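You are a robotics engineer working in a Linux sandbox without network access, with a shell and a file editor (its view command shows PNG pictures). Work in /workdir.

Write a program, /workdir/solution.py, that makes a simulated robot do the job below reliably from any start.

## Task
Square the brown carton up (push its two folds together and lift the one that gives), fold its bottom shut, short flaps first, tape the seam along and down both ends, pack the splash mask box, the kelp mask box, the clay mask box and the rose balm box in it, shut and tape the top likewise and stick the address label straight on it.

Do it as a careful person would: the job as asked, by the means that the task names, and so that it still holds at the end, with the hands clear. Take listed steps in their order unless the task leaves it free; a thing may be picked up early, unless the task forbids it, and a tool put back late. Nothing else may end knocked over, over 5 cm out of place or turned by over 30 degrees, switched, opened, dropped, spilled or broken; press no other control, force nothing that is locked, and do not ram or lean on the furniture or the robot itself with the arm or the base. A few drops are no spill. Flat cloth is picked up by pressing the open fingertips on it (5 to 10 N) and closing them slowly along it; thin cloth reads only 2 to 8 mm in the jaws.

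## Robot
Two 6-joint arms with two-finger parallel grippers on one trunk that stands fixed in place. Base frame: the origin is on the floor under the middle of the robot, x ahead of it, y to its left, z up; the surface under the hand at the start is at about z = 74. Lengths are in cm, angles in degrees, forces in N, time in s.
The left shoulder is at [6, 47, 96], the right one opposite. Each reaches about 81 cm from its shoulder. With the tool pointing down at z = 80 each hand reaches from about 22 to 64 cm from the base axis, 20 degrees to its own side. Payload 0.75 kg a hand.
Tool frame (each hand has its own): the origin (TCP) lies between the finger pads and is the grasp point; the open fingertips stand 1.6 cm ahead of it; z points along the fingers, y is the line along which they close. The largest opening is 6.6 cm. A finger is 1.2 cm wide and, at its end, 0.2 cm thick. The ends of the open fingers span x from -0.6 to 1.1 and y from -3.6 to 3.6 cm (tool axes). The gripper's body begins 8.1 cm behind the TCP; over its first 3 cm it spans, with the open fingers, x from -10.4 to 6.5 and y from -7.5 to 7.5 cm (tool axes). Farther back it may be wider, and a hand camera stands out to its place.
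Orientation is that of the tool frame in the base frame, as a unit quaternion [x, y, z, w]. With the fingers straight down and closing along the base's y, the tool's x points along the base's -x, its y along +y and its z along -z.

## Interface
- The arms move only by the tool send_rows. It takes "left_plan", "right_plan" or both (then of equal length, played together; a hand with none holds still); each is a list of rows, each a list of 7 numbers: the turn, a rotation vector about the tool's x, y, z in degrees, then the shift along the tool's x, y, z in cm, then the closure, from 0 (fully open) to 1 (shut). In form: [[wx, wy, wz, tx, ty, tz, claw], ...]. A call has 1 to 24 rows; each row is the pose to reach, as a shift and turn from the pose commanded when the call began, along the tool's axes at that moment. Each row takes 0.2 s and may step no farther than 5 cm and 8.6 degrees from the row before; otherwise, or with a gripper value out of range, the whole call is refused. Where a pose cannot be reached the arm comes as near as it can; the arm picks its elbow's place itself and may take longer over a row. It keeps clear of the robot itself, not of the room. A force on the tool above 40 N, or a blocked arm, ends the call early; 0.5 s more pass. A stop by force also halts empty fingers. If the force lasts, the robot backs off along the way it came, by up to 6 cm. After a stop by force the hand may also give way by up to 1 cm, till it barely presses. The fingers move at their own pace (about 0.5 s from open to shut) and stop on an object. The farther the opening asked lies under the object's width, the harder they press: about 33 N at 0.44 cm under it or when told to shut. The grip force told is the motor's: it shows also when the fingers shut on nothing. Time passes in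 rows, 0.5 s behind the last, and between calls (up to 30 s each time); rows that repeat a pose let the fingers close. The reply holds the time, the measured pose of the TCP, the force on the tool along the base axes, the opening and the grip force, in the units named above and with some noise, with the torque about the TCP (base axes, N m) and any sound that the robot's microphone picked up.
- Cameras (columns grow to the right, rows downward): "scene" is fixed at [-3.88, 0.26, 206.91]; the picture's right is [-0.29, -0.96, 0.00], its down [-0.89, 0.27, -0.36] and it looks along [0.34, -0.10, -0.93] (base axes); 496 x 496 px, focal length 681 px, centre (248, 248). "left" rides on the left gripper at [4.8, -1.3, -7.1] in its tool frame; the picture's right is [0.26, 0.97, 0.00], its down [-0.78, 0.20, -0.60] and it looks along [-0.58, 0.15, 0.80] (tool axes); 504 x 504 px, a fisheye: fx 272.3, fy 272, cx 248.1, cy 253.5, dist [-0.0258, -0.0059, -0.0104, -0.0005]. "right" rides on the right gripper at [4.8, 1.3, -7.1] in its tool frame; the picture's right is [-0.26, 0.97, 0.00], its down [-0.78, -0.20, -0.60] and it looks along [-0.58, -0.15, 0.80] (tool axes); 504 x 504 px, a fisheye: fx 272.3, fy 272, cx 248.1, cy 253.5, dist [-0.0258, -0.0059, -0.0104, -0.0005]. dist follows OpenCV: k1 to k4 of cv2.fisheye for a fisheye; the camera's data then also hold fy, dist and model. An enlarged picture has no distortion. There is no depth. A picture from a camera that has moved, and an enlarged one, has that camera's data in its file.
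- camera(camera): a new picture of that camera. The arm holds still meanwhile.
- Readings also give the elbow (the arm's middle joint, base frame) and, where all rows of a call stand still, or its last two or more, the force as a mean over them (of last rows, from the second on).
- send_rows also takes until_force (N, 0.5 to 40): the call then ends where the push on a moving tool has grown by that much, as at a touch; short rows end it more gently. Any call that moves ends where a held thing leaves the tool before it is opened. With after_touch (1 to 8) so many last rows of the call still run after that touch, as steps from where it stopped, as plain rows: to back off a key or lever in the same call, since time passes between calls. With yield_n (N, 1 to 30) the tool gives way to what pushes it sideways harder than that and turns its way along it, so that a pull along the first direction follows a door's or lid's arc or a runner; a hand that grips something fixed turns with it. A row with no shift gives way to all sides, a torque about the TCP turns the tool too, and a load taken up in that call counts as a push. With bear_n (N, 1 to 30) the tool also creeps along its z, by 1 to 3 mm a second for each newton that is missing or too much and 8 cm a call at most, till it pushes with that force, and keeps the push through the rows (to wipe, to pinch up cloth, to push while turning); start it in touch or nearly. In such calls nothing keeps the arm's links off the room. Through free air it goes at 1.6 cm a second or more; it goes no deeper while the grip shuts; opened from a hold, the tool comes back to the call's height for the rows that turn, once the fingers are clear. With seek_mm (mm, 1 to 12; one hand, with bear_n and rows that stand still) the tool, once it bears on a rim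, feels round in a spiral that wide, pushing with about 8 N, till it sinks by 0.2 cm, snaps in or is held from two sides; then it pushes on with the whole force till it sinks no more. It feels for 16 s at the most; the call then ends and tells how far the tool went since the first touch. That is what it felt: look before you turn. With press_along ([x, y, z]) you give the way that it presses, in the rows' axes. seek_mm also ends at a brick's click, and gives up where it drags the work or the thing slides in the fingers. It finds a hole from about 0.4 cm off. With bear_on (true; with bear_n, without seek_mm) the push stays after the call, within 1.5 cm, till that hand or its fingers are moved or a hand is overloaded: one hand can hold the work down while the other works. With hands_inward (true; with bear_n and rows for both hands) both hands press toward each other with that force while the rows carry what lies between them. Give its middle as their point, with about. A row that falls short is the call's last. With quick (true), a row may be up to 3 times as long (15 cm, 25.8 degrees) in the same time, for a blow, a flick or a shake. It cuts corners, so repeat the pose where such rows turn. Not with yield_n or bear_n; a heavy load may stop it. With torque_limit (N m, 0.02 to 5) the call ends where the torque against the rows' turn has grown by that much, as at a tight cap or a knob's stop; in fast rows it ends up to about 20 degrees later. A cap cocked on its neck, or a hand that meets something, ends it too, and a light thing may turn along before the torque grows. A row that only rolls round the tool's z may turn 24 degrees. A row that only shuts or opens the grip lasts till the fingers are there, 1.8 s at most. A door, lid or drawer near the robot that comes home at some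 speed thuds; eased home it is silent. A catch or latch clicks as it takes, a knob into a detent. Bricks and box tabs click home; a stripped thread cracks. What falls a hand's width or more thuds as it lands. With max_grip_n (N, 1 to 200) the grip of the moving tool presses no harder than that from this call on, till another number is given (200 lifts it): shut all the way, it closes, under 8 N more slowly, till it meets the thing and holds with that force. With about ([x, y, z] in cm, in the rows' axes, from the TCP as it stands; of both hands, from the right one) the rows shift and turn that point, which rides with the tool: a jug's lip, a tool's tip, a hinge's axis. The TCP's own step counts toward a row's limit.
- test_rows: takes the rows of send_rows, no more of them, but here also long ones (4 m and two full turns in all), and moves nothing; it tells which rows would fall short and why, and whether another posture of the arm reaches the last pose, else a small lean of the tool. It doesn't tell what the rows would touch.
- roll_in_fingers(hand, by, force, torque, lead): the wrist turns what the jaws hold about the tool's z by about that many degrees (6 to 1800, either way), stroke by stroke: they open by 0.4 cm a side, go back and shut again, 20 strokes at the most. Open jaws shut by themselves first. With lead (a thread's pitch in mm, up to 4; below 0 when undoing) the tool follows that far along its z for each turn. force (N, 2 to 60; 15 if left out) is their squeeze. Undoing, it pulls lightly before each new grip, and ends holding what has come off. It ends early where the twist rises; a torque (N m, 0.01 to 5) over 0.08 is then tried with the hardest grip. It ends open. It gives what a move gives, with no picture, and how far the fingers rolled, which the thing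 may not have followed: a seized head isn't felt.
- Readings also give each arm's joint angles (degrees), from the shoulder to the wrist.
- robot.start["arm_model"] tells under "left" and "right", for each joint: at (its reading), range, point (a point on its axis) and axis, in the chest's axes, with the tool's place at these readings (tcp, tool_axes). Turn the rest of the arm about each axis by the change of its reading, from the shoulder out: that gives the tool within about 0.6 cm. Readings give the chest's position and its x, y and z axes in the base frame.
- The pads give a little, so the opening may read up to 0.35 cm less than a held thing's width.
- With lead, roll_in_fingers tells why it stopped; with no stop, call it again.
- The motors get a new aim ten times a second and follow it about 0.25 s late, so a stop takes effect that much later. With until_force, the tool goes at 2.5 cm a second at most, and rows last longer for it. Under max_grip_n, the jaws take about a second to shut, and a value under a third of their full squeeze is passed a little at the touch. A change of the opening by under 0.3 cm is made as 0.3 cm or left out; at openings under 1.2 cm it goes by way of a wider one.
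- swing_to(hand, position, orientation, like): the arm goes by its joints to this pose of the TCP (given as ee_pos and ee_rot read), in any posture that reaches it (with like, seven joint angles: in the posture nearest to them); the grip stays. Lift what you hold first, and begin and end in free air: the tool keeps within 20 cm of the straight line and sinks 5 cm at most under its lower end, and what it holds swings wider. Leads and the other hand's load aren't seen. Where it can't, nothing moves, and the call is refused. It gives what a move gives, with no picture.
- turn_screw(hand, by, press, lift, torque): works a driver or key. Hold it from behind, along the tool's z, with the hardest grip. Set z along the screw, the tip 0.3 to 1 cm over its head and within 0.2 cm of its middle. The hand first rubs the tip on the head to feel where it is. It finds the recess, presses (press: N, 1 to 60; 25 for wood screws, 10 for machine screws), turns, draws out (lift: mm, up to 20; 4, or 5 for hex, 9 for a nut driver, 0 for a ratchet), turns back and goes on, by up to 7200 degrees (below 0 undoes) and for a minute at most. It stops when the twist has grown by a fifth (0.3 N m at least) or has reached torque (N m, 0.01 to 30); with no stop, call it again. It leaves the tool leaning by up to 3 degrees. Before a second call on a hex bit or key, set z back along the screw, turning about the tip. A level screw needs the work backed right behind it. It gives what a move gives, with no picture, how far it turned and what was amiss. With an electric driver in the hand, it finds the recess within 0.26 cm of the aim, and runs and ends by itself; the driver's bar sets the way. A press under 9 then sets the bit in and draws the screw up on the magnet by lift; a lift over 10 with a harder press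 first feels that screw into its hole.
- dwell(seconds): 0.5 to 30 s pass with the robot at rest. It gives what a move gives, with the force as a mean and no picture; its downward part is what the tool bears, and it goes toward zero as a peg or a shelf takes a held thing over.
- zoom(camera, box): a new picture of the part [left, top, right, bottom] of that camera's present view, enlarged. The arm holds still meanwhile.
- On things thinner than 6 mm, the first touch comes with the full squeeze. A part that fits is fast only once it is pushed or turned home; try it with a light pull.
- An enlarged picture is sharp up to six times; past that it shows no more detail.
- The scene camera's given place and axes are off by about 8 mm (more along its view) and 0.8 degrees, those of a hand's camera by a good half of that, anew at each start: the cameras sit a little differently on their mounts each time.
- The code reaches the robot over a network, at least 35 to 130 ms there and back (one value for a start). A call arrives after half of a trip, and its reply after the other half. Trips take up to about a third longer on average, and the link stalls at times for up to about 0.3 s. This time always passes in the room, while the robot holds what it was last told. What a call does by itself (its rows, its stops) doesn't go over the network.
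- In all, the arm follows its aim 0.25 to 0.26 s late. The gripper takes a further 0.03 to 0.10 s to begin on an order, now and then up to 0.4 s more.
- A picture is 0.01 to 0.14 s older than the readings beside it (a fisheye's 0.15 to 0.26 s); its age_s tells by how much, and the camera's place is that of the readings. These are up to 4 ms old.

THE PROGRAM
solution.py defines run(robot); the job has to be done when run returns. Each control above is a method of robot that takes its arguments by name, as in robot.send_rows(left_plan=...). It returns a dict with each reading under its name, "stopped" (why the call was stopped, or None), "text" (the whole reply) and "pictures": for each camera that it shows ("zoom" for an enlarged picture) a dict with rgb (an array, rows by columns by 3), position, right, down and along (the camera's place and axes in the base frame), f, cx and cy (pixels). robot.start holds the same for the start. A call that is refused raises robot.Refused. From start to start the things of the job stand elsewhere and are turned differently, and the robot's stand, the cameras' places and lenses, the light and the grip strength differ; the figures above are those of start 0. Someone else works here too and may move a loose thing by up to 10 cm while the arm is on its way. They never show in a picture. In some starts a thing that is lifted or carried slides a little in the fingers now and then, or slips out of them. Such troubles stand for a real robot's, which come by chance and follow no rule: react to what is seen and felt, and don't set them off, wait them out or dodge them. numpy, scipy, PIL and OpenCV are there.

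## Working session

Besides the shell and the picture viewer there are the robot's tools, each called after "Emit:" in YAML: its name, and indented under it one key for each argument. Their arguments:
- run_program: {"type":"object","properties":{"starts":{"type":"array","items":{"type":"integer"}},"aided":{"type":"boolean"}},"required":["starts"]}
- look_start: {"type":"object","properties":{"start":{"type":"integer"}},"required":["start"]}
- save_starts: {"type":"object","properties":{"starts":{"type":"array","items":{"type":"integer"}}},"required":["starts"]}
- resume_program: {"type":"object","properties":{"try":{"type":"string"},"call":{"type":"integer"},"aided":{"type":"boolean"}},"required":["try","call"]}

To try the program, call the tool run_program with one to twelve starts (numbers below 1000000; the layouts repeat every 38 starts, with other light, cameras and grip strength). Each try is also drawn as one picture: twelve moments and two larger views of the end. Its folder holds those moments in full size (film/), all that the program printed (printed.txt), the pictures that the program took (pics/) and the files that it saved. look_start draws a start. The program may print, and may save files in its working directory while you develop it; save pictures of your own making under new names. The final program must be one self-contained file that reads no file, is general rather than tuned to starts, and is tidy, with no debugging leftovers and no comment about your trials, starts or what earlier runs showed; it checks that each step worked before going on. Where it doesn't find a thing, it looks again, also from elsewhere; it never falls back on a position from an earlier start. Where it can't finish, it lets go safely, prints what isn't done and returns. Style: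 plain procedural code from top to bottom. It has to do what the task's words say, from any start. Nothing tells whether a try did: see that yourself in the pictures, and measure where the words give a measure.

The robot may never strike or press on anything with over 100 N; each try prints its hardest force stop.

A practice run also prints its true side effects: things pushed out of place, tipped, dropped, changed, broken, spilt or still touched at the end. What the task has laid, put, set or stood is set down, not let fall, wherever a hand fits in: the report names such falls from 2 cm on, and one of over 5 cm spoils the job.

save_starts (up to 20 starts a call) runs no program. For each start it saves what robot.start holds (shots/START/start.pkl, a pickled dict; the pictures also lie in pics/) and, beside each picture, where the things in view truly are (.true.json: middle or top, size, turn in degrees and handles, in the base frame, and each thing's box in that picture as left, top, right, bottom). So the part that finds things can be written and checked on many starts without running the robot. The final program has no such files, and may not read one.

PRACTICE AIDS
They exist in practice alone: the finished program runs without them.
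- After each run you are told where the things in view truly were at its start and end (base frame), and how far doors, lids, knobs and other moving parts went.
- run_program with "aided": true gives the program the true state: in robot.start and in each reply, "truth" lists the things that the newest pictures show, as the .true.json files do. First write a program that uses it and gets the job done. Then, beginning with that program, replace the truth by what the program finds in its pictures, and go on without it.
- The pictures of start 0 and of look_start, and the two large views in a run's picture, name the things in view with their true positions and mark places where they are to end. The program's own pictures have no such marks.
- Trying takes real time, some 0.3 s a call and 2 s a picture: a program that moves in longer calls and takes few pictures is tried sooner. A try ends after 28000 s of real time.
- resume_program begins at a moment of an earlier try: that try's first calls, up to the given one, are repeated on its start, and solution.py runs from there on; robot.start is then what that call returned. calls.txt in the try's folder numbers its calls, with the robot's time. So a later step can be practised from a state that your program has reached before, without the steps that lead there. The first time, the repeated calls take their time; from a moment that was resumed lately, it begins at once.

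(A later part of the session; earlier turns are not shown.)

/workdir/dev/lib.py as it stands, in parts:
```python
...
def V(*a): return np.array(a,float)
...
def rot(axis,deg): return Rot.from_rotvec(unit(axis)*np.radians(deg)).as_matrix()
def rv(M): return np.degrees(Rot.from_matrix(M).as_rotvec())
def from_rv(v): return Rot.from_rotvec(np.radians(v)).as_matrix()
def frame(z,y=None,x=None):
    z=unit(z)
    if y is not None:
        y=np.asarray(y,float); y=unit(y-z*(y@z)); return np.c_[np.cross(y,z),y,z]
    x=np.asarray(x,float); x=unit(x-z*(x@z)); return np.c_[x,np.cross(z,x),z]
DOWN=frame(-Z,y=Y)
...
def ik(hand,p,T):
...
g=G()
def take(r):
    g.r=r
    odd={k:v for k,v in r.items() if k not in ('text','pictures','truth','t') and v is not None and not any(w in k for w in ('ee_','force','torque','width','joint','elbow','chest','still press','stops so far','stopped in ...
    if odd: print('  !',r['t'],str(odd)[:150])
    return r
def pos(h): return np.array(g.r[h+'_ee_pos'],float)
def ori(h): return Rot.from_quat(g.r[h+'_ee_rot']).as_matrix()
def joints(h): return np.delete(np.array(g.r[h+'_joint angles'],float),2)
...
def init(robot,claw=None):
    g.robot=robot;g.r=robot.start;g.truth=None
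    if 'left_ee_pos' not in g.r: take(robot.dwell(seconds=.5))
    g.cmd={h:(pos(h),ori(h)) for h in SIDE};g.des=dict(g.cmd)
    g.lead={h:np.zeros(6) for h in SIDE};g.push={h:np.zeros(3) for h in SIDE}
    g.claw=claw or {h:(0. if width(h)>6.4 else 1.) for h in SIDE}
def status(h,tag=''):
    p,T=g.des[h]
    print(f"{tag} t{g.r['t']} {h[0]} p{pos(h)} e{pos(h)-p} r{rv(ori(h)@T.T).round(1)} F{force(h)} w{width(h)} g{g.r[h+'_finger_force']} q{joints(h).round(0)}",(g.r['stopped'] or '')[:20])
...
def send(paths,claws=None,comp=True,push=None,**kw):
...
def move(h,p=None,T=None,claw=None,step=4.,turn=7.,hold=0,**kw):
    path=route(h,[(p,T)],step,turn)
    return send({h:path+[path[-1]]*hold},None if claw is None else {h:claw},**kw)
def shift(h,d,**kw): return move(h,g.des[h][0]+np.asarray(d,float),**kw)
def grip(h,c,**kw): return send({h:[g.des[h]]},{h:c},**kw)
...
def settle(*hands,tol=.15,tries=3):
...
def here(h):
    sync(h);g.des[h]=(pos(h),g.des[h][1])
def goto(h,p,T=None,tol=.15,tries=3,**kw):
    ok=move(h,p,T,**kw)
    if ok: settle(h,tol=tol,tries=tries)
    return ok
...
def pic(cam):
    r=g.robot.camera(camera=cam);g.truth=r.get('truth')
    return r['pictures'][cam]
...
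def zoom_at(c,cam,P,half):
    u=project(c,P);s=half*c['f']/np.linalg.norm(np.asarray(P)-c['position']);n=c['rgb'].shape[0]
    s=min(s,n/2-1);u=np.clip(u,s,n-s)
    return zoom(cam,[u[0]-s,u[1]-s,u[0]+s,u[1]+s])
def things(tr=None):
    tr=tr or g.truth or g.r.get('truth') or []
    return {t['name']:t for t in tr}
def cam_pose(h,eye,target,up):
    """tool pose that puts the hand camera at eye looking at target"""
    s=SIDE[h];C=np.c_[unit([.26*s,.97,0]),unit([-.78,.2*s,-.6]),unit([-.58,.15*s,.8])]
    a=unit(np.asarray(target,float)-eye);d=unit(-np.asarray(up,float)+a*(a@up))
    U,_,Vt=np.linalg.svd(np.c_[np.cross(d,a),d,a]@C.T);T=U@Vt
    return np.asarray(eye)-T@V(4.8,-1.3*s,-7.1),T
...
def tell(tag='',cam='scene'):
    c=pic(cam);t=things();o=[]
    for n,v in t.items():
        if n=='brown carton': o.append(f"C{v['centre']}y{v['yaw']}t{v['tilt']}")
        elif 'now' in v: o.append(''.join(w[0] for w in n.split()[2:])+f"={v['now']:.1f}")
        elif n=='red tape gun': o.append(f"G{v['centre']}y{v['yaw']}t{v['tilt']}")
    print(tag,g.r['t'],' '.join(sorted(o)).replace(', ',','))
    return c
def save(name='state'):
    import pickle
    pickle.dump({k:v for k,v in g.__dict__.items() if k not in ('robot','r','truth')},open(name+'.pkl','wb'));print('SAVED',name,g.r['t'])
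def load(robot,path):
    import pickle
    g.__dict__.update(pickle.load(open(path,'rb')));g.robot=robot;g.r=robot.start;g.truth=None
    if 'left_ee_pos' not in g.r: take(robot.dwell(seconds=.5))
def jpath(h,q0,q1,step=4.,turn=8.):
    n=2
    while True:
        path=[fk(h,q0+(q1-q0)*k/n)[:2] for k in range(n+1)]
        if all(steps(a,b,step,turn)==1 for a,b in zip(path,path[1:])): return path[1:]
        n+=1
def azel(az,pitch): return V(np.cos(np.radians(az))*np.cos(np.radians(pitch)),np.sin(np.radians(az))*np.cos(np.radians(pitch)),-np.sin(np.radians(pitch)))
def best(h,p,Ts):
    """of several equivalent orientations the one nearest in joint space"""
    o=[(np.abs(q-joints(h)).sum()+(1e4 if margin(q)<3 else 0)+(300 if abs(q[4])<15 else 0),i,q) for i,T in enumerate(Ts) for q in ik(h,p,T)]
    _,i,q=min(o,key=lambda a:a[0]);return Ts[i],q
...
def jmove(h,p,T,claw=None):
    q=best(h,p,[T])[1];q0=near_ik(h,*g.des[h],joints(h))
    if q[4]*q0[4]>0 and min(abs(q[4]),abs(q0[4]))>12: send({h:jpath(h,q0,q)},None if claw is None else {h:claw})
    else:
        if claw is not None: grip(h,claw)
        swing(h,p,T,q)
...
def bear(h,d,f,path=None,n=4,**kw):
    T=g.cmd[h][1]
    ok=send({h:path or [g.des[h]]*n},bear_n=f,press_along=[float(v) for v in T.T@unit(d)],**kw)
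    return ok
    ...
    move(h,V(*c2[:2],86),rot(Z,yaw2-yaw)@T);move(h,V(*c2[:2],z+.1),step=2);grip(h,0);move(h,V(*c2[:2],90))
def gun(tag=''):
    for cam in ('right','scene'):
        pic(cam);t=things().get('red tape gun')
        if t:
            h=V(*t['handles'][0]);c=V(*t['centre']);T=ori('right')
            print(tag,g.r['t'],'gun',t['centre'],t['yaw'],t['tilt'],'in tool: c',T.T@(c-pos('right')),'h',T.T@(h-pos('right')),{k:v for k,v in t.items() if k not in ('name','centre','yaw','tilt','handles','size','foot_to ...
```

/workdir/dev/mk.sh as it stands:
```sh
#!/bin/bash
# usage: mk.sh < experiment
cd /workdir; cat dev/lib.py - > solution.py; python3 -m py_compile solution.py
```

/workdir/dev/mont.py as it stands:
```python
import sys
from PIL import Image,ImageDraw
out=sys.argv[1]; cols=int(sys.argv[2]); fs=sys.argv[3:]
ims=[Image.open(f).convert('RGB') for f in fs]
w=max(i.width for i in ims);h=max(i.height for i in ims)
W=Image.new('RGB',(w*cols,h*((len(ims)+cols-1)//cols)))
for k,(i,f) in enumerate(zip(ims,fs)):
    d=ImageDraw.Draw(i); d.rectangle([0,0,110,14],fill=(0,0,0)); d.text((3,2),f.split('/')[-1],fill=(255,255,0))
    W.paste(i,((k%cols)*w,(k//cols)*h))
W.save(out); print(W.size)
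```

```bash
cd /workdir; grep -n " 8.2 " runs/039_start24/calls.txt; cat >> dev/lib.py <<'E'
GP=V(-5.8,-1.7,-.9);RP=V(14.15,-5.1,0)
def gpose(roller,d,lean):
    r=np.radians(lean);A=-Z*np.cos(r)-d*np.sin(r);B=-d*np.cos(r)+Z*np.sin(r);M=np.c_[A,B,np.cross(A,B)]
    return roller+M@(GP-RP),M@DOWN
def turn_about(pose,point,axis,deg):
    M=rot(axis,deg);return point+M@(pose[0]-point),M@pose[1]
E
dev/mk.sh <<'E'
def run(robot):
    load(robot,'/workdir/runs/039_start24/state.pkl')
    G=V(48.6,-44.4,76.9);A=azel(10,0);B=np.cross(Z,A)
    piv=G+14.15*A-6.3*B-2.9*Z;p0=(pos('right'),g.des['right'][1])
    path=[turn_about(p0,piv,A,a) for a in range(6,55,6)]
    send({'right':path},push={'right':3*Z});status('right');gun()
    path=[(lambda P:(P[0]+Z*(a-54)*.5,P[1]))(turn_about(p0,piv,A,a)) for a in range(60,91,6)]
    send({'right':path},push={'right':5*Z});status('right');gun()
    p,T=gpose(V(56,-20,82),-X,20)
    move('right',V(45,-42,103));move('right',p,T,turn=6);settle('right');status('right');gun()
    move('left',V(46,2,90),frame(azel(-70,65),y=X),claw=1);move('left',V(46,-1,77.5));bear('left',-Z,12,bear_on=True);status('left')
    save()
    for z in (78,77.5,77,76.5,76,75.5):
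        move('right',*gpose(V(56,-20,z),-X,20),step=1);status('right',z)
    gun();pic('left')
    for x in (53,50,46,42):
        move('right',*gpose(V(x,-20,75.8),-X,20),step=1);status('right',x)
    gun();c=pic('scene');zoom_at(c,'scene',V(48,-20,76),16);c=pic('left');save('rolled');print(list(things()))
E
```

```text
6:6 8.2 s send_rows
```

Emit:
resume_program:
  try: "039_start24"
  call: 6
  aided: true

```text
start 24: the program ran to its end; ended at 38 s after 29 calls; force stops 0; side effects: order carton left is still touched; order gun is still touched; picture: runs/040_start24/film.png
truly, at the start (base frame, cm): brown carton middle [46.2, -3.3, 74.2], turned -90.0 degrees; splash mask box middle [47.6, 17.2, 76.3], turned 78.0 degrees; brown carton inside top [41.2, -3.3, 81.8], turned -90.0 degrees; kelp mask box middle [65.0, 14.0, 75.8], turned 129.0 degrees; clay mask box middle [46.6, 33.3, 76.3], turned -170.0 degrees; rose balm box middle [32.3, 23.3, 75.6], turned 86.0 degrees; address label middle [57.7, 27.8, 81.5], turned -90.0 degrees; brown carton front bottom flap middle [36.8, -3.3, 74.2], turned to 0.0 degrees (shut 90.0, open 0.0); brown carton back bottom flap middle [36.8, -18.2, 75.1], turned to 0.0 degrees (shut 90.0, open 0.0); brown carton left bottom flap middle [37.2, 0.3, 74.8], turned to 0.0 degrees (shut 90.0, open 0.0); brown carton back wall middle [46.2, -18.2, 75.1], turned to 178.0 degrees (shut 90.0, open 0.0); brown carton left wall middle [46.2, 0.3, 74.8], turned to 2.0 degrees (shut 90.0, open 0.0); label feeder middle [60.3, 27.7, 77.7], turned -90.0 degrees; small pink bowl middle [38.2, 51.7, 75.8], turned -90.0 degrees; brown carton front top flap middle [55.6, -3.3, 74.2], turned to 0.0 degrees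 (shut 90.0, open 0.0); brown carton left top flap middle [55.2, 0.3, 74.8], turned to 0.0 degrees (shut 90.0, open 0.0)
truly, at the end (base frame, cm): splash mask box middle [47.6, 17.2, 76.3], turned 78.0 degrees; brown carton inside top [41.8, -4.0, 81.8], turned -90.0 degrees; kelp mask box middle [65.0, 14.0, 75.8], turned 129.0 degrees; clay mask box middle [46.6, 33.3, 76.3], turned -170.0 degrees; rose balm box middle [32.3, 23.3, 75.6], turned 86.0 degrees; address label middle [57.7, 27.8, 81.5], turned -90.0 degrees; brown carton left wall middle [46.8, -0.5, 74.8], turned to 2.0 degrees (shut 90.0, open 0.0); red tape gun middle [43.0, -18.3, 91.2], turned 51.0 degrees; brown carton left bottom flap middle [37.8, -0.4, 74.8], turned to 0.0 degrees (shut 90.0, open 0.0); brown carton left top flap middle [55.8, -0.6, 74.8], turned to 0.0 degrees (shut 90.0, open 0.0); brown carton front bottom flap middle [37.4, -3.9, 74.2], turned to 0.0 degrees (shut 90.0, open 0.0); brown carton front top flap middle [56.1, -4.1, 74.2], turned to 0.0 degrees (shut 90.0, open 0.0); brown carton back wall middle [46.6, -19.0, 75.1], turned to 178.0 degrees (shut 90.0, open 0.0); brown carton back bottom flap middle [37.3, -18.9, 75.1], turned to 0.0 degrees (shut 90.0, open 0.0); brown carton back top flap middle [56.0, -19.1, 75.1], turned to 0.5 degrees (shut 90.0, open 0.0); label feeder middle [60.3, 27.7, 77.7], turned -90.0 degrees
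truly, parts that move: brown carton front bottom flap turns from 90 (shut) to 0 (open) degrees: 0 at the start, 0 to 0 on the way, 0 at the end; brown carton back bottom flap turns from 90 (shut) to 0 (open) degrees: 0 at the start, 0 to 0 on the way, 0 at the end; brown carton left bottom flap turns from 90 (shut) to 0 (open) degrees: 0 at the start, 0 to 0 on the way, 0 at the end; brown carton back wall turns from 90 (shut) to 0 (open) degrees: 178 at the start, 178 to 178 on the way, 178 at the end; brown carton left wall turns from 90 (shut) to 0 (open) degrees: 2 at the start, 2 to 2 on the way, 2 at the end; brown carton front top flap turns from 90 (shut) to 0 (open) degrees: 0 at the start, 0 to 0 on the way, 0 at the end; brown carton left top flap turns from 90 (shut) to 0 (open) degrees: 0 at the start, 0 to 0 on the way, 0 at the end; brown carton back top flap turns from 90 (shut) to 0 (open) degrees: 0 at the start, 0 to 0.5 on the way, 0.5 at the end
0.07 -0.3 ] r[ 0.5  0.5 -0.1] F[-0.6  0.1 -5.7] w2.16 g29.9 q[-32.  44.  82.  62. 123. -44.] 
 12.6 gun [50.5, -52.0, 98.6] 28.0 87 in tool: c [-6.52  2.44  0.56] h [ 2.32  1.01 -2.48] {}
 t19.8 r p[ 52.45 -19.19 101.89] e[ 0.08 -0.09 -0.02] r[-0.1 -0.1 -0.1] F[ 2.6  0.4 -6. ] w2.16 g30.3 q[10. 34. 88. 95. 82. 38.] 
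 19.8 gun [56.7, -18.4, 97.4] 53.0 108 in tool: c [-5.68  2.44  0.81] h [ 3.05  1.29 -2.61] {}
 t26.2 l p[46.53 -1.25 77.06] e[ 0.53 -0.25 -0.44] r[-0.2 -0.8 -0. ] F[-4.9  6.3 11.5] w0.0 g23.4 q[ 47.  55.  61.  14.  41. -50.] 
SAVED state 26.2
78 t27.6 r p[ 52.37 -19.32  98.09] e[-0.   -0.22  0.18] r[-0.2 -0.3 -0.3] F[ 0.  -1.3 -3.3] w2.16 g30.5 q[ 9. 38. 90. 96. 82. 32.] 
77.5 t28.4 r p[ 52.4  -19.32  97.5 ] e[ 0.03 -0.22  0.09] r[-0.2 -0.3 -0.3] F[-0.4 -0.2 -2.1] w2.16 g30.8 q[ 9. 38. 90. 96. 82. 32.] 
77 t29.3 r p[ 52.42 -19.32  96.97] e[ 0.05 -0.22  0.06] r[-0.1 -0.2 -0.2] F[-0.2  0.6 -1.9] w2.16 g30.7 q[ 9. 39. 90. 96. 82. 31.] 
76.5 t30.1 r p[ 52.4  -19.34  96.54] e[ 0.03 -0.24  0.13] r[-0.1 -0.2 -0.2] F[ 0.   0.5 -3.4] w2.16 g30.1 q[ 9. 39. 90. 96. 82. 30.] 
76 t30.9 r p[ 52.44 -19.35  95.85] e[ 0.07 -0.25 -0.06] r[-0.2  0.  -0.3] F[-0.8 -0.1 -2.5] w2.16 g29.9 q[ 9. 40. 90. 96. 82. 30.] 
75.5 t31.8 r p[ 52.45 -19.35  95.68] e[ 0.08 -0.25  0.27] r[ 0.2 -0.1 -0.4] F[-0.6 -0.2 -1.9] w2.16 g30.0 q[ 9. 40. 90. 96. 83. 29.] 
 31.8 gun [56.8, -18.5, 91.2] 52.0 108 in tool: c [-5.7   2.54  0.86] h [ 3.16  1.34 -2.53] {}
53 t33.4 r p[ 49.42 -19.17  95.75] e[ 0.05 -0.07  0.04] r[ 0.2 -0.1  0.1] F[ 3.5  0.6 -4. ] w2.16 g30.2 q[10. 36. 98. 97. 83. 25.] 
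50 t34.7 r p[ 46.45 -19.22  95.74] e[ 0.08 -0.12  0.03] r[ 0.1 -0.3 -0.1] F[ 2.3  1.6 -5.3] w2.16 g29.9 q[ 11.  33. 106.  98.  83.  21.] 
46 t36.1 r p[ 42.49 -19.21  95.73] e[ 0.12 -0.11  0.02] r[-0.  -0.5  0. ] F[ 3.2  0.6 -5.3] w2.16 g30.2 q[ 12.  28. 115. 100.  83.  16.] 
42 t37.6 r p[ 38.4  -19.25  95.75] e[ 0.03 -0.15  0.04] r[ 0.1 -0.6  0. ] F[ 1.7  0.7 -5.2] w2.16 g29.9 q[ 14.  24. 124. 102.  83.  11.] 
 37.6 gun [43.0, -18.3, 91.2] 51.0 107 in tool: c [-5.88  2.7   0.94] h [ 3.    1.55 -2.34] {}
SAVED rolled 37.6
['splash mask box', 'brown carton inside', 'kelp mask box', 'clay mask box', 'rose balm box', 'address label', 'brown carton left wall', 'red tape gun', 'brown carton left bottom flap', 'brown carton left top flap', 'brown carton front bottom flap', 'brown carton front top flap', 'brown carton back wall', 'brown carton back bottom flap', 'brown carton back top flap', 'label feeder']
```

```bash
cd /workdir; head -3 runs/040_start24/printed.txt | cut -c1-170; python3 dev/mont.py view/a.png 2 $(ls runs/040_start24/pics/*.png | tail -4); ls runs/040_start24/film
```

```text
 t10.6 r p[ 43.71 -50.65  78.72] e[ 0.07 -0.04 -0.08] r[ 0.2  0.3 -0.4] F[-1.9  0.5 -2.2] w2.16 g29.9 q[-26.  45.  94.  42.  82. -57.] 
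 10.6 gun [50.4, -49.3, 81.0] 9.0 54 in tool: c [-6.81  1.99 -1.18] h [ 2.59  0.63 -1.47] {}
 t12.6 r p[ 44.15 -53.65  96.2 ] e[-0.01 -0.07 -0.3 ] r[ 0.5  0.5 -0.1] F[-0.6  0.1 -5.7] w2.16 g29.9 q[-32.  44.  82.  62. 123. -44.] 
(1008, 1008)
00_0s.png
01_6s.png
02_6s.png
03_11s.png
04_17s.png
05_23s.png
06_23s.png
07_28s.png
08_35s.png
09_38s.png
10_38s.png
11_38s.png
```

View /workdir/view/a.png

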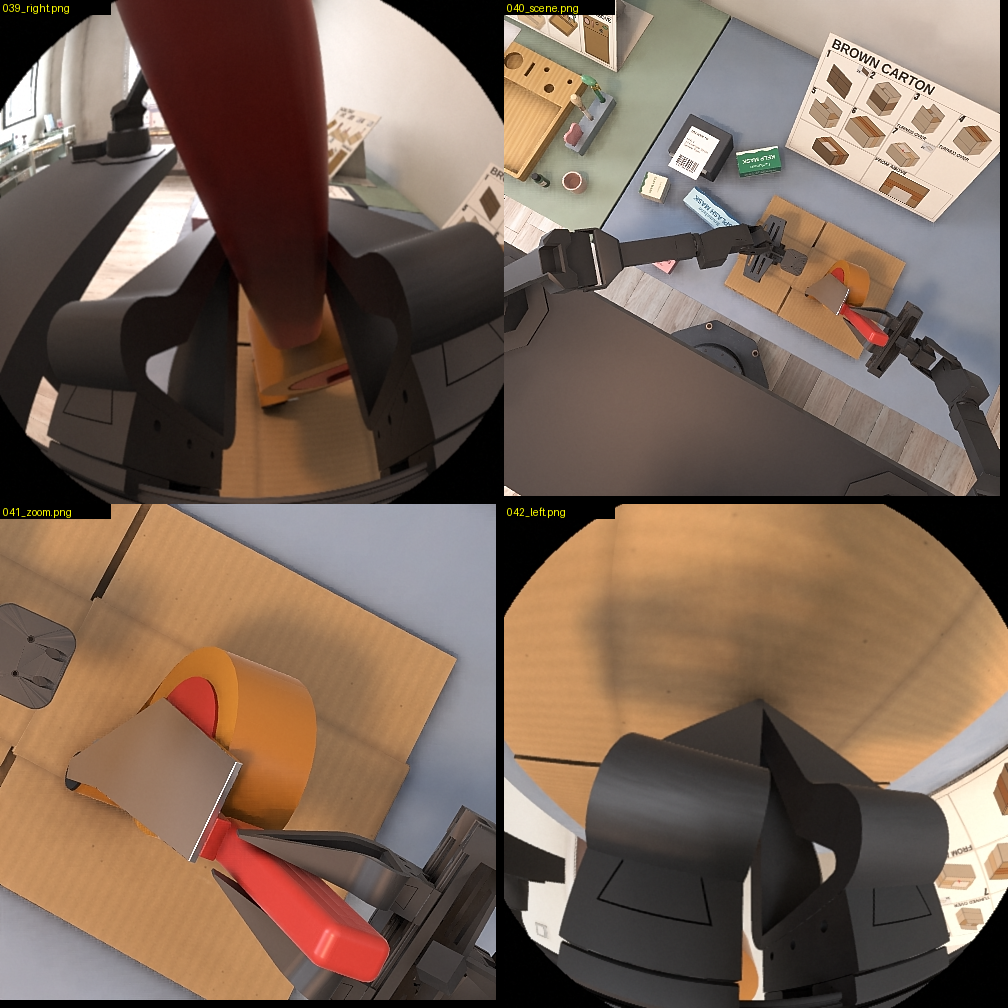

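```bash
cd /workdir; python3 - <<'E'
s=open('/workdir/dev/lib.py').read()
s=s[:s.index("def gun(tag")]+'''def gun_frame(t):
    from scipy.optimize import least_squares
    d=V(*t['handles'][0])-V(*t['centre']);best_=None
    def res(w):
        M=from_rv(w);A=M[:,0];y=azel(t['yaw'],0)
        return np.r_[(M@V(-9.34,-1.7,0)-d)/.05,(np.degrees(np.arccos(np.clip(M[2,2],-1,1)))-t['tilt'])/.3,(A[0]*y[1]-A[1]*y[0])/(.005*np.hypot(*A[:2])+.002)]
    r=least_squares(res,rv(ori('right')@g.K.T))
    return V(*t['centre']),from_rv(r.x)
def gun(tag=''):
    for cam in ('scene','right'):
        pic(cam);t=things().get('red tape gun')
        if t:
            c,M=gun_frame(t);T=ori('right');M0=T@g.K.T
            print(tag,g.r['t'],'roller',c+M@RP,'err',M0.T@(c+M@RP-pos('right'))-(RP-g.GP),'grip',M0.T@(c+M@g.GP-pos('right')),'rot',rv(M0.T@M).round(1),'axis',M[:,2]);return c,M
RP=V(14.15,-5.1,0)
def gframe(d,lean):
    r=np.radians(lean);A=-Z*np.cos(r)-d*np.sin(r);B=-d*np.cos(r)+Z*np.sin(r);return np.c_[A,B,np.cross(A,B)]
def gpose(roller,d,lean):
    M=gframe(d,lean);return roller+M@(g.GP-RP),M@g.K
def turn_about(pose,point,axis,deg):
    M=rot(axis,deg);return point+M@(pose[0]-point),M@pose[1]
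'''
open('/workdir/dev/lib.py','w').write(s)
E
dev/mk.sh <<'E'
def run(robot):
    init(robot)
    G=V(48.6,-44.4,76.9);M=rot(Z,10);g.K=rot(Y,-32)@DOWN;g.GP=V(-5.6,-1.7,-.7)
    p=G+M@g.GP;T=M@g.K
    move('right',p+V(0,0,14),T,claw=.1);goto('right',p+V(0,0,4));move('right',p,step=2);status('right')
    grip('right',1);status('right');gun();save()
    shift('right',V(0,0,3),step=1,push={'right':3*Z});gun()
    shift('right',V(0,0,20),step=3,push={'right':5*Z});status('right');gun()
    take(robot.dwell(seconds=3));gun()
    p0=g.des['right'];B=M[:,1]
    for a in (30,60):
        move('right',*turn_about(p0,p0[0],B,a));gun(a)
    p,T=gpose(V(52,-20,82),-X,0)
    q=best('right',p,[T])[1];print(q);send({'right':jpath('right',joints('right'),q,turn=6)});settle('right');status('right');gun();save('up')
    p0=g.des['right']
    for a in (10,20,30,40,50):
        move('right',*turn_about(p0,p0[0],X,a));gun(a)
    for a in (0,-20,-40,0):
        move('right',*turn_about(p0,p0[0],X,a));gun(a)
E
```

```text
(no output)
```

Emit:
run_program:
  starts: [24]
  aided: true

```text
start 24: the program ran to its end; ended at 41 s after 41 calls; force stops 0; side effects: order gun is still touched; picture: runs/041_start24/film.png
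truly, at the start (base frame, cm): brown carton middle [46.2, -3.3, 74.2], turned -90.0 degrees; splash mask box middle [47.6, 17.2, 76.3], turned 78.0 degrees; brown carton inside top [41.2, -3.3, 81.8], turned -90.0 degrees; kelp mask box middle [65.0, 14.0, 75.8], turned 129.0 degrees; clay mask box middle [46.6, 33.3, 76.3], turned -170.0 degrees; rose balm box middle [32.3, 23.3, 75.6], turned 86.0 degrees; address label middle [57.7, 27.8, 81.5], turned -90.0 degrees; brown carton front bottom flap middle [36.8, -3.3, 74.2], turned to 0.0 degrees (shut 90.0, open 0.0); brown carton back bottom flap middle [36.8, -18.2, 75.1], turned to 0.0 degrees (shut 90.0, open 0.0); brown carton left bottom flap middle [37.2, 0.3, 74.8], turned to 0.0 degrees (shut 90.0, open 0.0); brown carton back wall middle [46.2, -18.2, 75.1], turned to 178.0 degrees (shut 90.0, open 0.0); brown carton left wall middle [46.2, 0.3, 74.8], turned to 2.0 degrees (shut 90.0, open 0.0); label feeder middle [60.3, 27.7, 77.7], turned -90.0 degrees; small pink bowl middle [38.2, 51.7, 75.8], turned -90.0 degrees; brown carton front top flap middle [55.6, -3.3, 74.2], turned to 0.0 degrees (shut 90.0, open 0.0); brown carton left top flap middle [55.2, 0.3, 74.8], turned to 0.0 degrees (shut 90.0, open 0.0)
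truly, at the end (base frame, cm): brown carton middle [46.2, -3.3, 74.2], turned -90.0 degrees; splash mask box middle [47.6, 17.2, 76.3], turned 78.0 degrees; brown carton inside top [41.2, -3.3, 81.8], turned -90.0 degrees; kelp mask box middle [65.0, 14.0, 75.8], turned 129.0 degrees; clay mask box middle [46.6, 33.3, 76.3], turned -170.0 degrees; rose balm box middle [32.3, 23.3, 75.6], turned 86.0 degrees; address label middle [57.7, 27.8, 81.5], turned -90.0 degrees; red tape gun middle [57.4, -19.1, 97.6], turned 106.0 degrees; brown carton back top flap middle [55.6, -18.2, 75.1], turned to 0.0 degrees (shut 90.0, open 0.0); brown carton back wall middle [46.2, -18.2, 75.1], turned to 178.0 degrees (shut 90.0, open 0.0); label feeder middle [60.3, 27.7, 77.7], turned -90.0 degrees; small pink bowl middle [38.2, 51.7, 75.8], turned -90.0 degrees; brown carton front top flap middle [55.6, -3.3, 74.2], turned to 0.0 degrees (shut 90.0, open 0.0); brown carton back bottom flap middle [36.8, -18.2, 75.1], turned to 0.0 degrees (shut 90.0, open 0.0); carton leaflet middle [82.1, -10.7, 87.3], turned -90.0 degrees; brown carton left top flap middle [55.2, 0.3, 74.8], turned to 0.0 degrees (shut 90.0, open 0.0)
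truly, parts that move: brown carton front bottom flap turns from 90 (shut) to 0 (open) degrees: 0 at the start, 0 to 0 on the way, 0 at the end; brown carton back bottom flap turns from 90 (shut) to 0 (open) degrees: 0 at the start, 0 to 0 on the way, 0 at the end; brown carton left bottom flap turns from 90 (shut) to 0 (open) degrees: 0 at the start, 0 to 0 on the way, 0 at the end; brown carton back wall turns from 90 (shut) to 0 (open) degrees: 178 at the start, 178 to 178 on the way, 178 at the end; brown carton left wall turns from 90 (shut) to 0 (open) degrees: 2 at the start, 2 to 2 on the way, 2 at the end; brown carton front top flap turns from 90 (shut) to 0 (open) degrees: 0 at the start, 0 to 0 on the way, 0 at the end; brown carton left top flap turns from 90 (shut) to 0 (open) degrees: 0 at the start, 0 to 0 on the way, 0 at the end; brown carton back top flap turns from 90 (shut) to 0 (open) degrees: 0 at the start, 0 to 0 on the way, 0 at the end
.8  1.1] F[-1.6 -0.7 -0.1] w2.2 g29.7 q[  -3.   22.  138.  147.   14. -160.] 
 9.3 roller [ 63.52 -47.06  76.9 ] err [-0.46 -0.9  -0.61] grip [-0.4  -0.53 -0.34] rot [ 0.1  0.8 -1.1] axis [-0.  0.  1.]
SAVED state 9.3
 10.7 roller [ 63.01 -47.58  77.27] err [-0.59 -1.08 -2.6 ] grip [-0.36 -0.2  -0.22] rot [ 2.5  6.5 -2.6] axis [ 0.12 -0.03  0.99]
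 t13.1 r p[ 43.27 -46.56  99.38] e[-0.11  0.49  0.18] r[ 0.1 -0.3  1.5] F[ 0.5  0.3 -6.5] w2.2 g29.8 q[ -4. -14. 124.  13.  39. -23.] 
 13.1 roller [ 62.18 -46.61  97.47] err [-1.24 -0.41 -2.71] grip [-1.12 -0.05 -0.44] rot [-6.7  7.8 -0.9] axis [0.11 0.14 0.98]
 16.9 roller [ 62.05 -47.09  96.19] err [-1.42 -0.52 -4.13] grip [-1.12  0.08 -0.61] rot [ 3.8  9.5 -2. ] axis [ 0.17 -0.04  0.98]
30 18.6 roller [ 58.1  -47.66  87.69] err [-1.41 -0.03 -3.61] grip [-1.23  0.11 -0.37] rot [ 0.7  9.3 -0.4] axis [0.62 0.1  0.78]
60 20.4 roller [ 50.74 -48.92  82.31] err [-1.54  0.15 -3.37] grip [-1.4   0.07 -0.18] rot [-0.3  9.3  0.2] axis [0.92 0.17 0.36]
[12.26 32.44 68.66 59.65 73.81 86.85]
 t28.2 r p[ 55.36 -19.55 101.82] e[-0.04 -0.25  0.07] r[0.  0.2 0.2] F[-0.7 -0.7 -5.1] w2.2 g30.2 q[12. 32. 68. 60. 74. 87.] 
 28.2 roller [ 51.5  -16.93  84.25] err [-2.16 -0.37 -3.33] grip [-1.87  0.35 -0.09] rot [-2.5  9.9 -2. ] axis [ 0.04 -0.98 -0.17]
SAVED up 28.2
10 29.4 roller [ 51.83 -13.94  85.26] err [-2.22 -0.25 -3.31] grip [-1.93  0.45 -0.09] rot [-3.5 10.1 -1.9] axis [ 0.06 -0.94 -0.34]
20 30.5 roller [ 52.18 -10.38  87.16] err [-2.62  0.04 -4.22] grip [-2.25  0.59 -0.23] rot [ 3.7 10.9 -1.9] axis [-0.06 -0.86 -0.51]
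30 31.7 roller [52.29 -7.92 88.95] err [-2.63  0.15 -4.16] grip [-2.29  0.67 -0.28] rot [ 2.3 10.9 -1.7] axis [-0.04 -0.75 -0.66]
40 32.9 roller [52.54 -5.72 91.3 ] err [-2.71  0.45 -4.37] grip [-2.4   0.73 -0.4 ] rot [ 2.3 11.1 -1. ] axis [-0.04 -0.63 -0.78]
50 34.0 roller [52.35 -4.57 92.94] err [-2.73  0.51 -3.44] grip [-2.55  0.81 -0.42] rot [-1.7  9.1 -0.8] axis [ 0.03 -0.51 -0.86]
0 36.4 roller [ 51.46 -16.64  84.06] err [-2.1  -0.5  -3.18] grip [-1.78  0.5  -0.19] rot [ 5.1  7.7 -3.1] axis [-0.09 -0.99 -0.14]
-20 37.7 roller [ 51.25 -23.76  84.47] err [-1.68 -0.68 -2.34] grip [-1.44  0.29 -0.09] rot [-0.1  6.6 -2.8] axis [ 0.01 -0.97  0.22]
-40 39.1 roller [ 51.3  -29.99  86.78] err [-1.2  -0.69 -2.25] grip [-1.    0.12 -0.09] rot [-3.4  6.9 -2.3] axis [ 0.06 -0.84  0.54]
0 41.1 roller [ 51.66 -17.11  83.84] err [-2.07 -0.51 -3.16] grip [-1.79  0.33 -0.18] rot [-1.9  9.1 -2.4] axis [ 0.03 -0.99 -0.16]
```

```bash
cd /workdir; grep -n " 28.2 " runs/041_start24/calls.txt; cat >> dev/lib.py <<'E'
def gun_fit(tag=''):
    c,M=gun(tag);T=ori('right');M0=T@g.K.T;w=rv(M0.T@M);w[0]=0
    M=M0@from_rv(w);g.K=M.T@T;g.GP=M.T@(pos('right')-c)
E
dev/mk.sh <<'E'
def run(robot):
    load(robot,'/workdir/runs/041_start24/up.pkl')
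    gun_fit();goto('right',*gpose(V(56,-20,81),-X,20));gun_fit();goto('right',*gpose(V(56,-20,79),-X,20));gun()
    move('left',V(46,2,90),frame(azel(-70,65),y=X),claw=1);move('left',V(46,-1,77.5));bear('left',-Z,12,bear_on=True)
    save()
    for z in (77,76.5,76,75.5,75):
        move('right',*gpose(V(56,-20,z),-X,20),step=1);status('right',z)
    gun()
    for x in (53,50,46,42):
        move('right',*gpose(V(x,-20,75.3),-X,20),step=1);status('right',x)
    gun();c=pic('scene');zoom_at(c,'scene',V(48,-20,76),16);save('rolled');print(list(things())[-3:])
    move('right',*gpose(V(42,-20,82),-X,20),step=1);status('right',x);c=pic('scene');zoom_at(c,'scene',V(48,-20,76),16)
E
```

```text
22:22 28.2 s send_rows
```

Emit:
resume_program:
  try: "041_start24"
  call: 22
  aided: true

```text
start 24: the program ran to its end; ended at 51 s after 25 calls; force stops 0; side effects: order carton left is still touched; order gun is still touched; picture: runs/042_start24/film.png
truly, at the start (base frame, cm): brown carton middle [46.2, -3.3, 74.2], turned -90.0 degrees; splash mask box middle [47.6, 17.2, 76.3], turned 78.0 degrees; brown carton inside top [41.2, -3.3, 81.8], turned -90.0 degrees; kelp mask box middle [65.0, 14.0, 75.8], turned 129.0 degrees; clay mask box middle [46.6, 33.3, 76.3], turned -170.0 degrees; rose balm box middle [32.3, 23.3, 75.6], turned 86.0 degrees; address label middle [57.7, 27.8, 81.5], turned -90.0 degrees; brown carton front bottom flap middle [36.8, -3.3, 74.2], turned to 0.0 degrees (shut 90.0, open 0.0); brown carton back bottom flap middle [36.8, -18.2, 75.1], turned to 0.0 degrees (shut 90.0, open 0.0); brown carton left bottom flap middle [37.2, 0.3, 74.8], turned to 0.0 degrees (shut 90.0, open 0.0); brown carton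 back wall middle [46.2, -18.2, 75.1], turned to 178.0 degrees (shut 90.0, open 0.0); brown carton left wall middle [46.2, 0.3, 74.8], turned to 2.0 degrees (shut 90.0, open 0.0); label feeder middle [60.3, 27.7, 77.7], turned -90.0 degrees; small pink bowl middle [38.2, 51.7, 75.8], turned -90.0 degrees; brown carton front top flap middle [55.6, -3.3, 74.2], turned to 0.0 degrees (shut 90.0, open 0.0); brown carton left top flap middle [55.2, 0.3, 74.8], turned to 0.0 degrees (shut 90.0, open 0.0)
truly, at the end (base frame, cm): brown carton middle [46.7, -3.9, 74.2], turned -91.0 degrees; splash mask box middle [47.6, 17.2, 76.3], turned 78.0 degrees; brown carton inside top [41.7, -3.9, 81.8], turned -91.0 degrees; kelp mask box middle [65.0, 14.0, 75.8], turned 129.0 degrees; clay mask box middle [46.6, 33.3, 76.3], turned -170.0 degrees; rose balm box middle [32.3, 23.3, 75.6], turned 86.0 degrees; address label middle [57.7, 27.8, 81.5], turned -90.0 degrees; brown carton left wall middle [46.7, -0.4, 74.8], turned to 2.0 degrees (shut 90.0, open 0.0); red tape gun middle [41.7, -19.9, 97.2], turned -2.0 degrees; brown carton left bottom flap middle [37.7, -0.3, 74.8], turned to 0.0 degrees (shut 90.0, open 0.0); brown carton left top flap middle [55.7, -0.5, 74.8], turned to 0.0 degrees (shut 90.0, open 0.0); brown carton front bottom flap middle [37.3, -3.8, 74.2], turned to 0.0 degrees (shut 90.0, open 0.0); brown carton front top flap middle [56.1, -4.0, 74.2], turned to 0.1 degrees (shut 90.0, open 0.0); brown carton back wall middle [46.6, -18.9, 75.1], turned to 178.0 degrees (shut 90.0, open 0.0); brown carton back bottom flap middle [37.2, -18.8, 75.1], turned to 0.0 degrees (shut 90.0, open 0.0); brown carton back top flap middle [56.0, -19.0, 75.1],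 turned to 0.4 degrees (shut 90.0, open 0.0)
truly, parts that move: brown carton front bottom flap turns from 90 (shut) to 0 (open) degrees: 0 at the start, 0 to 0 on the way, 0 at the end; brown carton back bottom flap turns from 90 (shut) to 0 (open) degrees: 0 at the start, 0 to 0 on the way, 0 at the end; brown carton left bottom flap turns from 90 (shut) to 0 (open) degrees: 0 at the start, 0 to 0 on the way, 0 at the end; brown carton back wall turns from 90 (shut) to 0 (open) degrees: 178 at the start, 178 to 178 on the way, 178 at the end; brown carton left wall turns from 90 (shut) to 0 (open) degrees: 2 at the start, 2 to 2 on the way, 2 at the end; brown carton front top flap turns from 90 (shut) to 0 (open) degrees: 0 at the start, 0 to 0.1 on the way, 0.1 at the end; brown carton left top flap turns from 90 (shut) to 0 (open) degrees: 0 at the start, 0 to 0 on the way, 0 at the end; brown carton back top flap turns from 90 (shut) to 0 (open) degrees: 0 at the start, 0 to 0.5 on the way, 0.4 at the end
 28.2 roller [ 51.5  -16.93  84.25] err [-2.14 -0.37 -3.32] grip [-1.85  0.35 -0.08] rot [-2.5  9.9 -2. ] axis [ 0.04 -0.98 -0.17]
 29.9 roller [ 56.04 -19.84  80.56] err [ 0.5   0.12 -0.1 ] grip [0.52 0.2  0.03] rot [ 2.1  0.  -0.3] axis [-0.03 -1.   -0.02]
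 31.6 roller [ 55.92 -19.86  79.06] err [-0.11 -0.06 -0.1 ] grip [-0.1   0.03 -0.09] rot [ 0.9 -0.1 -0.3] axis [-0.02 -1.   -0.  ]
SAVED state 38.0
77 t39.1 r p[ 52.5  -19.54  95.4 ] e[0.07 0.13 0.07] r[-0.1 -0.  -0.1] F[ 0.7 -0.5 -3.2] w2.2 g30.1 q[17. 22. 96. 62. 46. 58.] 
76.5 t39.9 r p[ 52.5  -19.52  94.85] e[0.07 0.15 0.02] r[ 0.1 -0.  -0.1] F[ 0.7  0.3 -2.3] w2.2 g30.1 q[17. 22. 96. 63. 46. 57.] 
76 t40.8 r p[ 52.58 -19.46  94.61] e[0.15 0.21 0.28] r[ 0.4 -0.3 -0.1] F[-0.6  0.3 -0.1] w2.2 g30.3 q[17. 23. 96. 64. 46. 56.] 
75.5 t41.6 r p[ 52.66 -19.38  94.55] e[0.23 0.29 0.72] r[ 0.7 -0.7 -0. ] F[0.2 0.6 1.6] w2.2 g30.1 q[17. 23. 96. 65. 45. 54.] 
75 t42.4 r p[ 52.77 -19.31  94.5 ] e[0.34 0.36 1.17] r[ 1.  -1.1 -0.2] F[ 0.5 -1.1  5. ] w2.2 g29.4 q[17. 23. 96. 66. 45. 54.] 
 42.4 roller [ 56.72 -19.22  76.37] err [-0.11  0.08 -0.11] grip [-0.1   0.1  -0.16] rot [ 1.2 -0.4 -0. ] axis [-0.02 -1.   -0.02]
53 t44.0 r p[ 49.82 -19.6   94.54] e[0.39 0.07 0.91] r[ 0.5 -1.1  0.2] F[ 2.7  0.4 -1.4] w2.2 g29.8 q[ 18.  18. 104.  68.  43.  51.] 
50 t45.2 r p[ 46.87 -19.57  94.52] e[0.44 0.1  0.89] r[ 0.5 -1.2  0.2] F[2.2 0.9 0.2] w2.2 g30.3 q[ 19.  14. 111.  71.  41.  47.] 
46 t46.7 r p[ 42.89 -19.67  94.51] e[0.46 0.   0.88] r[ 0.6 -1.5  0.2] F[ 2.   1.3 -0.3] w2.2 g30.0 q[ 21.   8. 119.  75.  39.  44.] 
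42 t48.1 r p[ 38.89 -19.72  94.49] e[ 0.46 -0.05  0.86] r[ 0.7 -1.6  0.3] F[ 3.   0.9 -0.6] w2.2 g30.1 q[ 24.   2. 128.  79.  36.  41.] 
 48.1 roller [ 43.1  -19.58  76.47] err [-0.14  0.19 -0.23] grip [-0.14  0.17 -0.31] rot [ 2.  -0.6  0.1] axis [-0.03 -1.   -0.02]
SAVED rolled 48.1
['brown carton back wall', 'brown carton back bottom flap', 'brown carton back top flap']
42 t50.5 r p[ 38.25 -19.73 100.38] e[-0.18 -0.06  0.05] r[ 0.  -0.4  0.2] F[ 1.2  0.1 -6.6] w2.2 g30.0 q[ 24.  -5. 122.  62.  41.  62.]
```

```bash
cd /workdir; python3 dev/mont.py view/a.png 2 $(ls runs/042_start24/pics/*zoom.png | tail -2)
```

```text
(992, 496)
```

View /workdir/view/a.png

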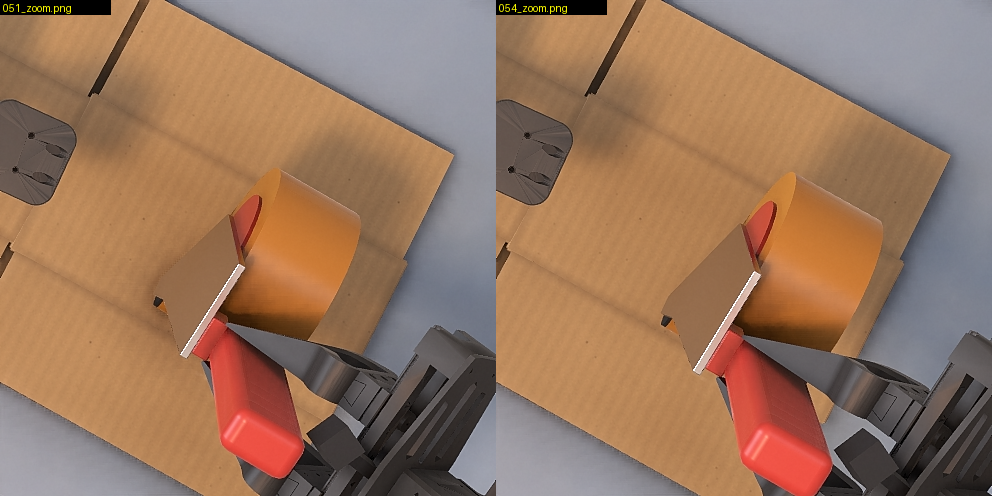

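```bash
cd /workdir; grep -n " 48.1 " runs/042_start24/calls.txt; dev/mk.sh <<'E'
def run(robot):
    load(robot,'/workdir/runs/042_start24/rolled.pkl')
    here('left');shift('left',V(0,0,10))
    tg=V(47,-19.5,77)
    p,T=cam_pose('left',V(52,4,90),tg,Z);print(ik('left',p,T));jmove('left',p,T,claw=0)
    def look(P):
        c=pic('left');zoom_at(c,'left',P,9)
    look(V(46,-19.5,77))
    move('right',*gpose(V(42,-20,81),-X,20),step=1);look(V(46,-19.5,77))
    for lean,f in ((0,18),(45,12),(-30,12)):
        move('right',*gpose(V(51,-20,80),-X,lean));move('right',*gpose(V(51,-20,76.4),-X,lean),step=1)
        send({'right':[g.des['right']]*8},push={'right':-f*Z});status('right')
        move('right',*gpose(V(44,-20,76.4),-X,lean),step=.7);status('right');gun()
        move('right',*gpose(V(43,-20,80),-X,lean),step=1,push={'right':0*Z});status('right');look(V(46,-19.5,77));tell()
E
```

```text
41:41 48.1 s send_rows
```

Emit:
resume_program:
  try: "042_start24"
  call: 41
  aided: true

```text
start 24: the program ran to its end; ended at 88 s after 34 calls; force stops 0; side effects: order gun is still touched; picture: runs/043_start24/film.png
truly, at the start (base frame, cm): brown carton middle [46.2, -3.3, 74.2], turned -90.0 degrees; splash mask box middle [47.6, 17.2, 76.3], turned 78.0 degrees; brown carton inside top [41.2, -3.3, 81.8], turned -90.0 degrees; kelp mask box middle [65.0, 14.0, 75.8], turned 129.0 degrees; clay mask box middle [46.6, 33.3, 76.3], turned -170.0 degrees; rose balm box middle [32.3, 23.3, 75.6], turned 86.0 degrees; address label middle [57.7, 27.8, 81.5], turned -90.0 degrees; brown carton front bottom flap middle [36.8, -3.3, 74.2], turned to 0.0 degrees (shut 90.0, open 0.0); brown carton back bottom flap middle [36.8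, -18.2, 75.1], turned to 0.0 degrees (shut 90.0, open 0.0); brown carton left bottom flap middle [37.2, 0.3, 74.8], turned to 0.0 degrees (shut 90.0, open 0.0); brown carton back wall middle [46.2, -18.2, 75.1], turned to 178.0 degrees (shut 90.0, open 0.0); brown carton left wall middle [46.2, 0.3, 74.8], turned to 2.0 degrees (shut 90.0, open 0.0); label feeder middle [60.3, 27.7, 77.7], turned -90.0 degrees; small pink bowl middle [38.2, 51.7, 75.8], turned -90.0 degrees; brown carton front top flap middle [55.6, -3.3, 74.2], turned to 0.0 degrees (shut 90.0, open 0.0); brown carton left top flap middle [55.2, 0.3, 74.8], turned to 0.0 degrees (shut 90.0, open 0.0)
truly, at the end (base frame, cm): splash mask box middle [47.6, 17.2, 76.3], turned 78.0 degrees; brown carton inside top [41.4, -3.8, 81.8], turned -89.0 degrees; kelp mask box middle [65.0, 14.0, 75.8], turned 129.0 degrees; clay mask box middle [46.6, 33.3, 76.3], turned -170.0 degrees; rose balm box middle [32.3, 23.3, 75.6], turned 86.0 degrees; address label middle [57.7, 27.8, 81.5], turned -90.0 degrees; red tape gun middle [51.7, -21.4, 88.6], turned -141.0 degrees; brown carton left wall middle [46.3, -0.2, 74.8], turned to 2.0 degrees (shut 90.0, open 0.0); brown carton front bottom flap middle [37.0, -3.9, 74.2], turned to 0.1 degrees (shut 90.0, open 0.0); brown carton left bottom flap middle [37.3, -0.4, 74.8], turned to -0.0 degrees (shut 90.0, open 0.0); brown carton front top flap middle [55.8, -3.5, 74.2], turned to 0.1 degrees (shut 90.0, open 0.0); brown carton left top flap middle [55.3, 0.0, 74.8], turned to -0.0 degrees (shut 90.0, open 0.0); brown carton back wall middle [46.7, -18.7, 75.1], turned to 178.0 degrees (shut 90.0, open 0.0); brown carton back bottom flap middle [37.3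, -18.9, 75.1], turned to 0.4 degrees (shut 90.0, open 0.0); brown carton back top flap middle [56.0, -18.5, 75.1], turned to 0.4 degrees (shut 90.0, open 0.0); carton leaflet middle [82.1, -10.7, 87.3], turned -90.0 degrees
truly, parts that move: brown carton front bottom flap turns from 90 (shut) to 0 (open) degrees: 0 at the start, 0 to 0.1 on the way, 0.1 at the end; brown carton back bottom flap turns from 90 (shut) to 0 (open) degrees: 0 at the start, 0 to 0.4 on the way, 0.4 at the end; brown carton left bottom flap turns from 90 (shut) to 0 (open) degrees: 0 at the start, 0 to 0 on the way, -0 at the end; brown carton back wall turns from 90 (shut) to 0 (open) degrees: 178 at the start, 178 to 178 on the way, 178 at the end; brown carton left wall turns from 90 (shut) to 0 (open) degrees: 2 at the start, 2 to 2 on the way, 2 at the end; brown carton front top flap turns from 90 (shut) to 0 (open) degrees: 0 at the start, 0 to 0.1 on the way, 0.1 at the end; brown carton left top flap turns from 90 (shut) to 0 (open) degrees: 0 at the start, 0 to 0 on the way, -0 at the end; brown carton back top flap turns from 90 (shut) to 0 (open) degrees: 0 at the start, 0 to 0.5 on the way, 0.4 at the end
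 [-1.99 -2.65  3.9 ] grip [-0.78 -0.01 -0.34] rot [  6.2 -15.   -7.6] axis [-0.06 -0.94  0.32]
 t65.9 r p[ 45.77 -19.99  97.62] e[-0.14 -0.32 -0.83] r[-1.6  0.6  0.7] F[ 1.8 -0.5 -5.3] w2.2 g29.5 q[18. 16. 97. 52. 61. 82.] 
 65.9 G[47.8,-20.7,94.0]y-97.0t82 bbf=0.4 btf=0.4 bw=178.0 fbf=0.0 ftf=0.1 lbf=0.0 ltf=0.0 lw=2.0
 t72.0 r p[ 39.53 -19.99  90.35] e[-0.49 -0.32 -1.15] r[-2.4 -0.1  1.5] F[ 0.  -0.6  4.5] w2.2 g30.0 q[ 27.   8. 138. 128.  34. -27.] 
 t74.6 r p[ 32.71 -20.55  90.28] e[-0.31 -0.88 -1.22] r[-3.1  0.3  1. ] F[1.9 1.1 0.3] w2.2 g29.7 q[ 35.  -0. 150. 144.  33. -37.] 
 74.6 roller [ 44.97 -23.83  76.28] err [0.21 1.61 2.4 ] grip [ 0.3   0.72 -0.09] rot [ 3.8 -8.3  3.1] axis [-0.13 -0.99  0.1 ]
 t76.1 r p[ 31.95 -20.18  94.55] e[-0.07 -0.51 -0.55] r[-1.4 -0.  -0. ] F[ 0.5  0.1 -6. ] w2.2 g30.2 q[ 37. -10. 149. 137.  26. -26.] 
 76.1 G[37.0,-21.0,93.5]y-11.0t86 bbf=0.4 btf=0.4 bw=178.0 fbf=0.0 ftf=0.1 lbf=0.0 ltf=0.0 lw=2.0
UNREACHABLE right [ 59.95 -19.67  94.57]
UNREACHABLE right [ 62.75 -19.67  94.52]
  ! 79.4 {'right hand out of reach, approached as far as the arm can': 'row 10 (row 10: the arm is stretched; short by 0.6 cm and 1.0 degrees)'}
UNREACHABLE right [ 62.75 -19.67  93.62]
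UNREACHABLE right [ 62.75 -19.67  92.72]
UNREACHABLE right [ 62.75 -19.67  91.82]
UNREACHABLE right [ 62.75 -19.67  90.92]
UNREACHABLE right [ 62.75 -19.67  90.92]
UNREACHABLE right [ 62.75 -19.67  90.92]
UNREACHABLE right [ 62.75 -19.67  90.92]
UNREACHABLE right [ 62.75 -19.67  90.92]
UNREACHABLE right [ 62.75 -19.67  90.92]
UNREACHABLE right [ 62.75 -19.67  90.92]
UNREACHABLE right [ 62.75 -19.67  90.92]
UNREACHABLE right [ 62.75 -19.67  90.92]
 t83.0 r p[ 60.11 -19.68  92.33] e[-2.64 -0.01  1.41] r[-0.9 -9.4  0.4] F[-6.7 -1.1 -1.8] w2.2 g29.9 q[ 12.  66.  18.  50.  97. 116.] 
UNREACHABLE right [ 62.05 -19.67  90.92]
UNREACHABLE right [ 61.35 -19.67  90.92]
UNREACHABLE right [ 60.65 -19.67  90.92]
UNREACHABLE right [ 59.95 -19.67  90.92]
UNREACHABLE right [ 59.25 -19.67  90.92]
 t85.7 r p[ 53.36 -20.58  87.71] e[-2.39 -0.91 -3.21] r[-3.7 -7.  -0.4] F[6.1 1.4 2.1] w2.41 g29.9 q[13. 46. 67. 49. 78. 98.] 
 85.7 roller [ 41.53 -27.63  76.56] err [-3.19 -3.4   6.12] grip [-1.09 -0.27 -0.28] rot [  4.4 -21.9  -9.3] axis [ 0.1  -0.9   0.42]
 t87.3 r p[ 51.3  -19.96  92.15] e[-3.45 -0.29 -2.37] r[-1.7 -7.3  1. ] F[ 3.5  1.4 -4.8] w2.2 g30.2 q[14. 39. 71. 50. 81. 99.] 
 87.3 G[51.7,-21.4,88.6]y-141.0t74 bbf=0.4 btf=0.4 bw=178.0 fbf=0.1 ftf=0.1 lbf=-0.0 ltf=-0.0 lw=2.0
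```

```bash
cd /workdir; python3 dev/mont.py view/a.png 3 $(ls runs/043_start24/pics/*zoom.png | tail -5)
```

```text
(1512, 1008)
```

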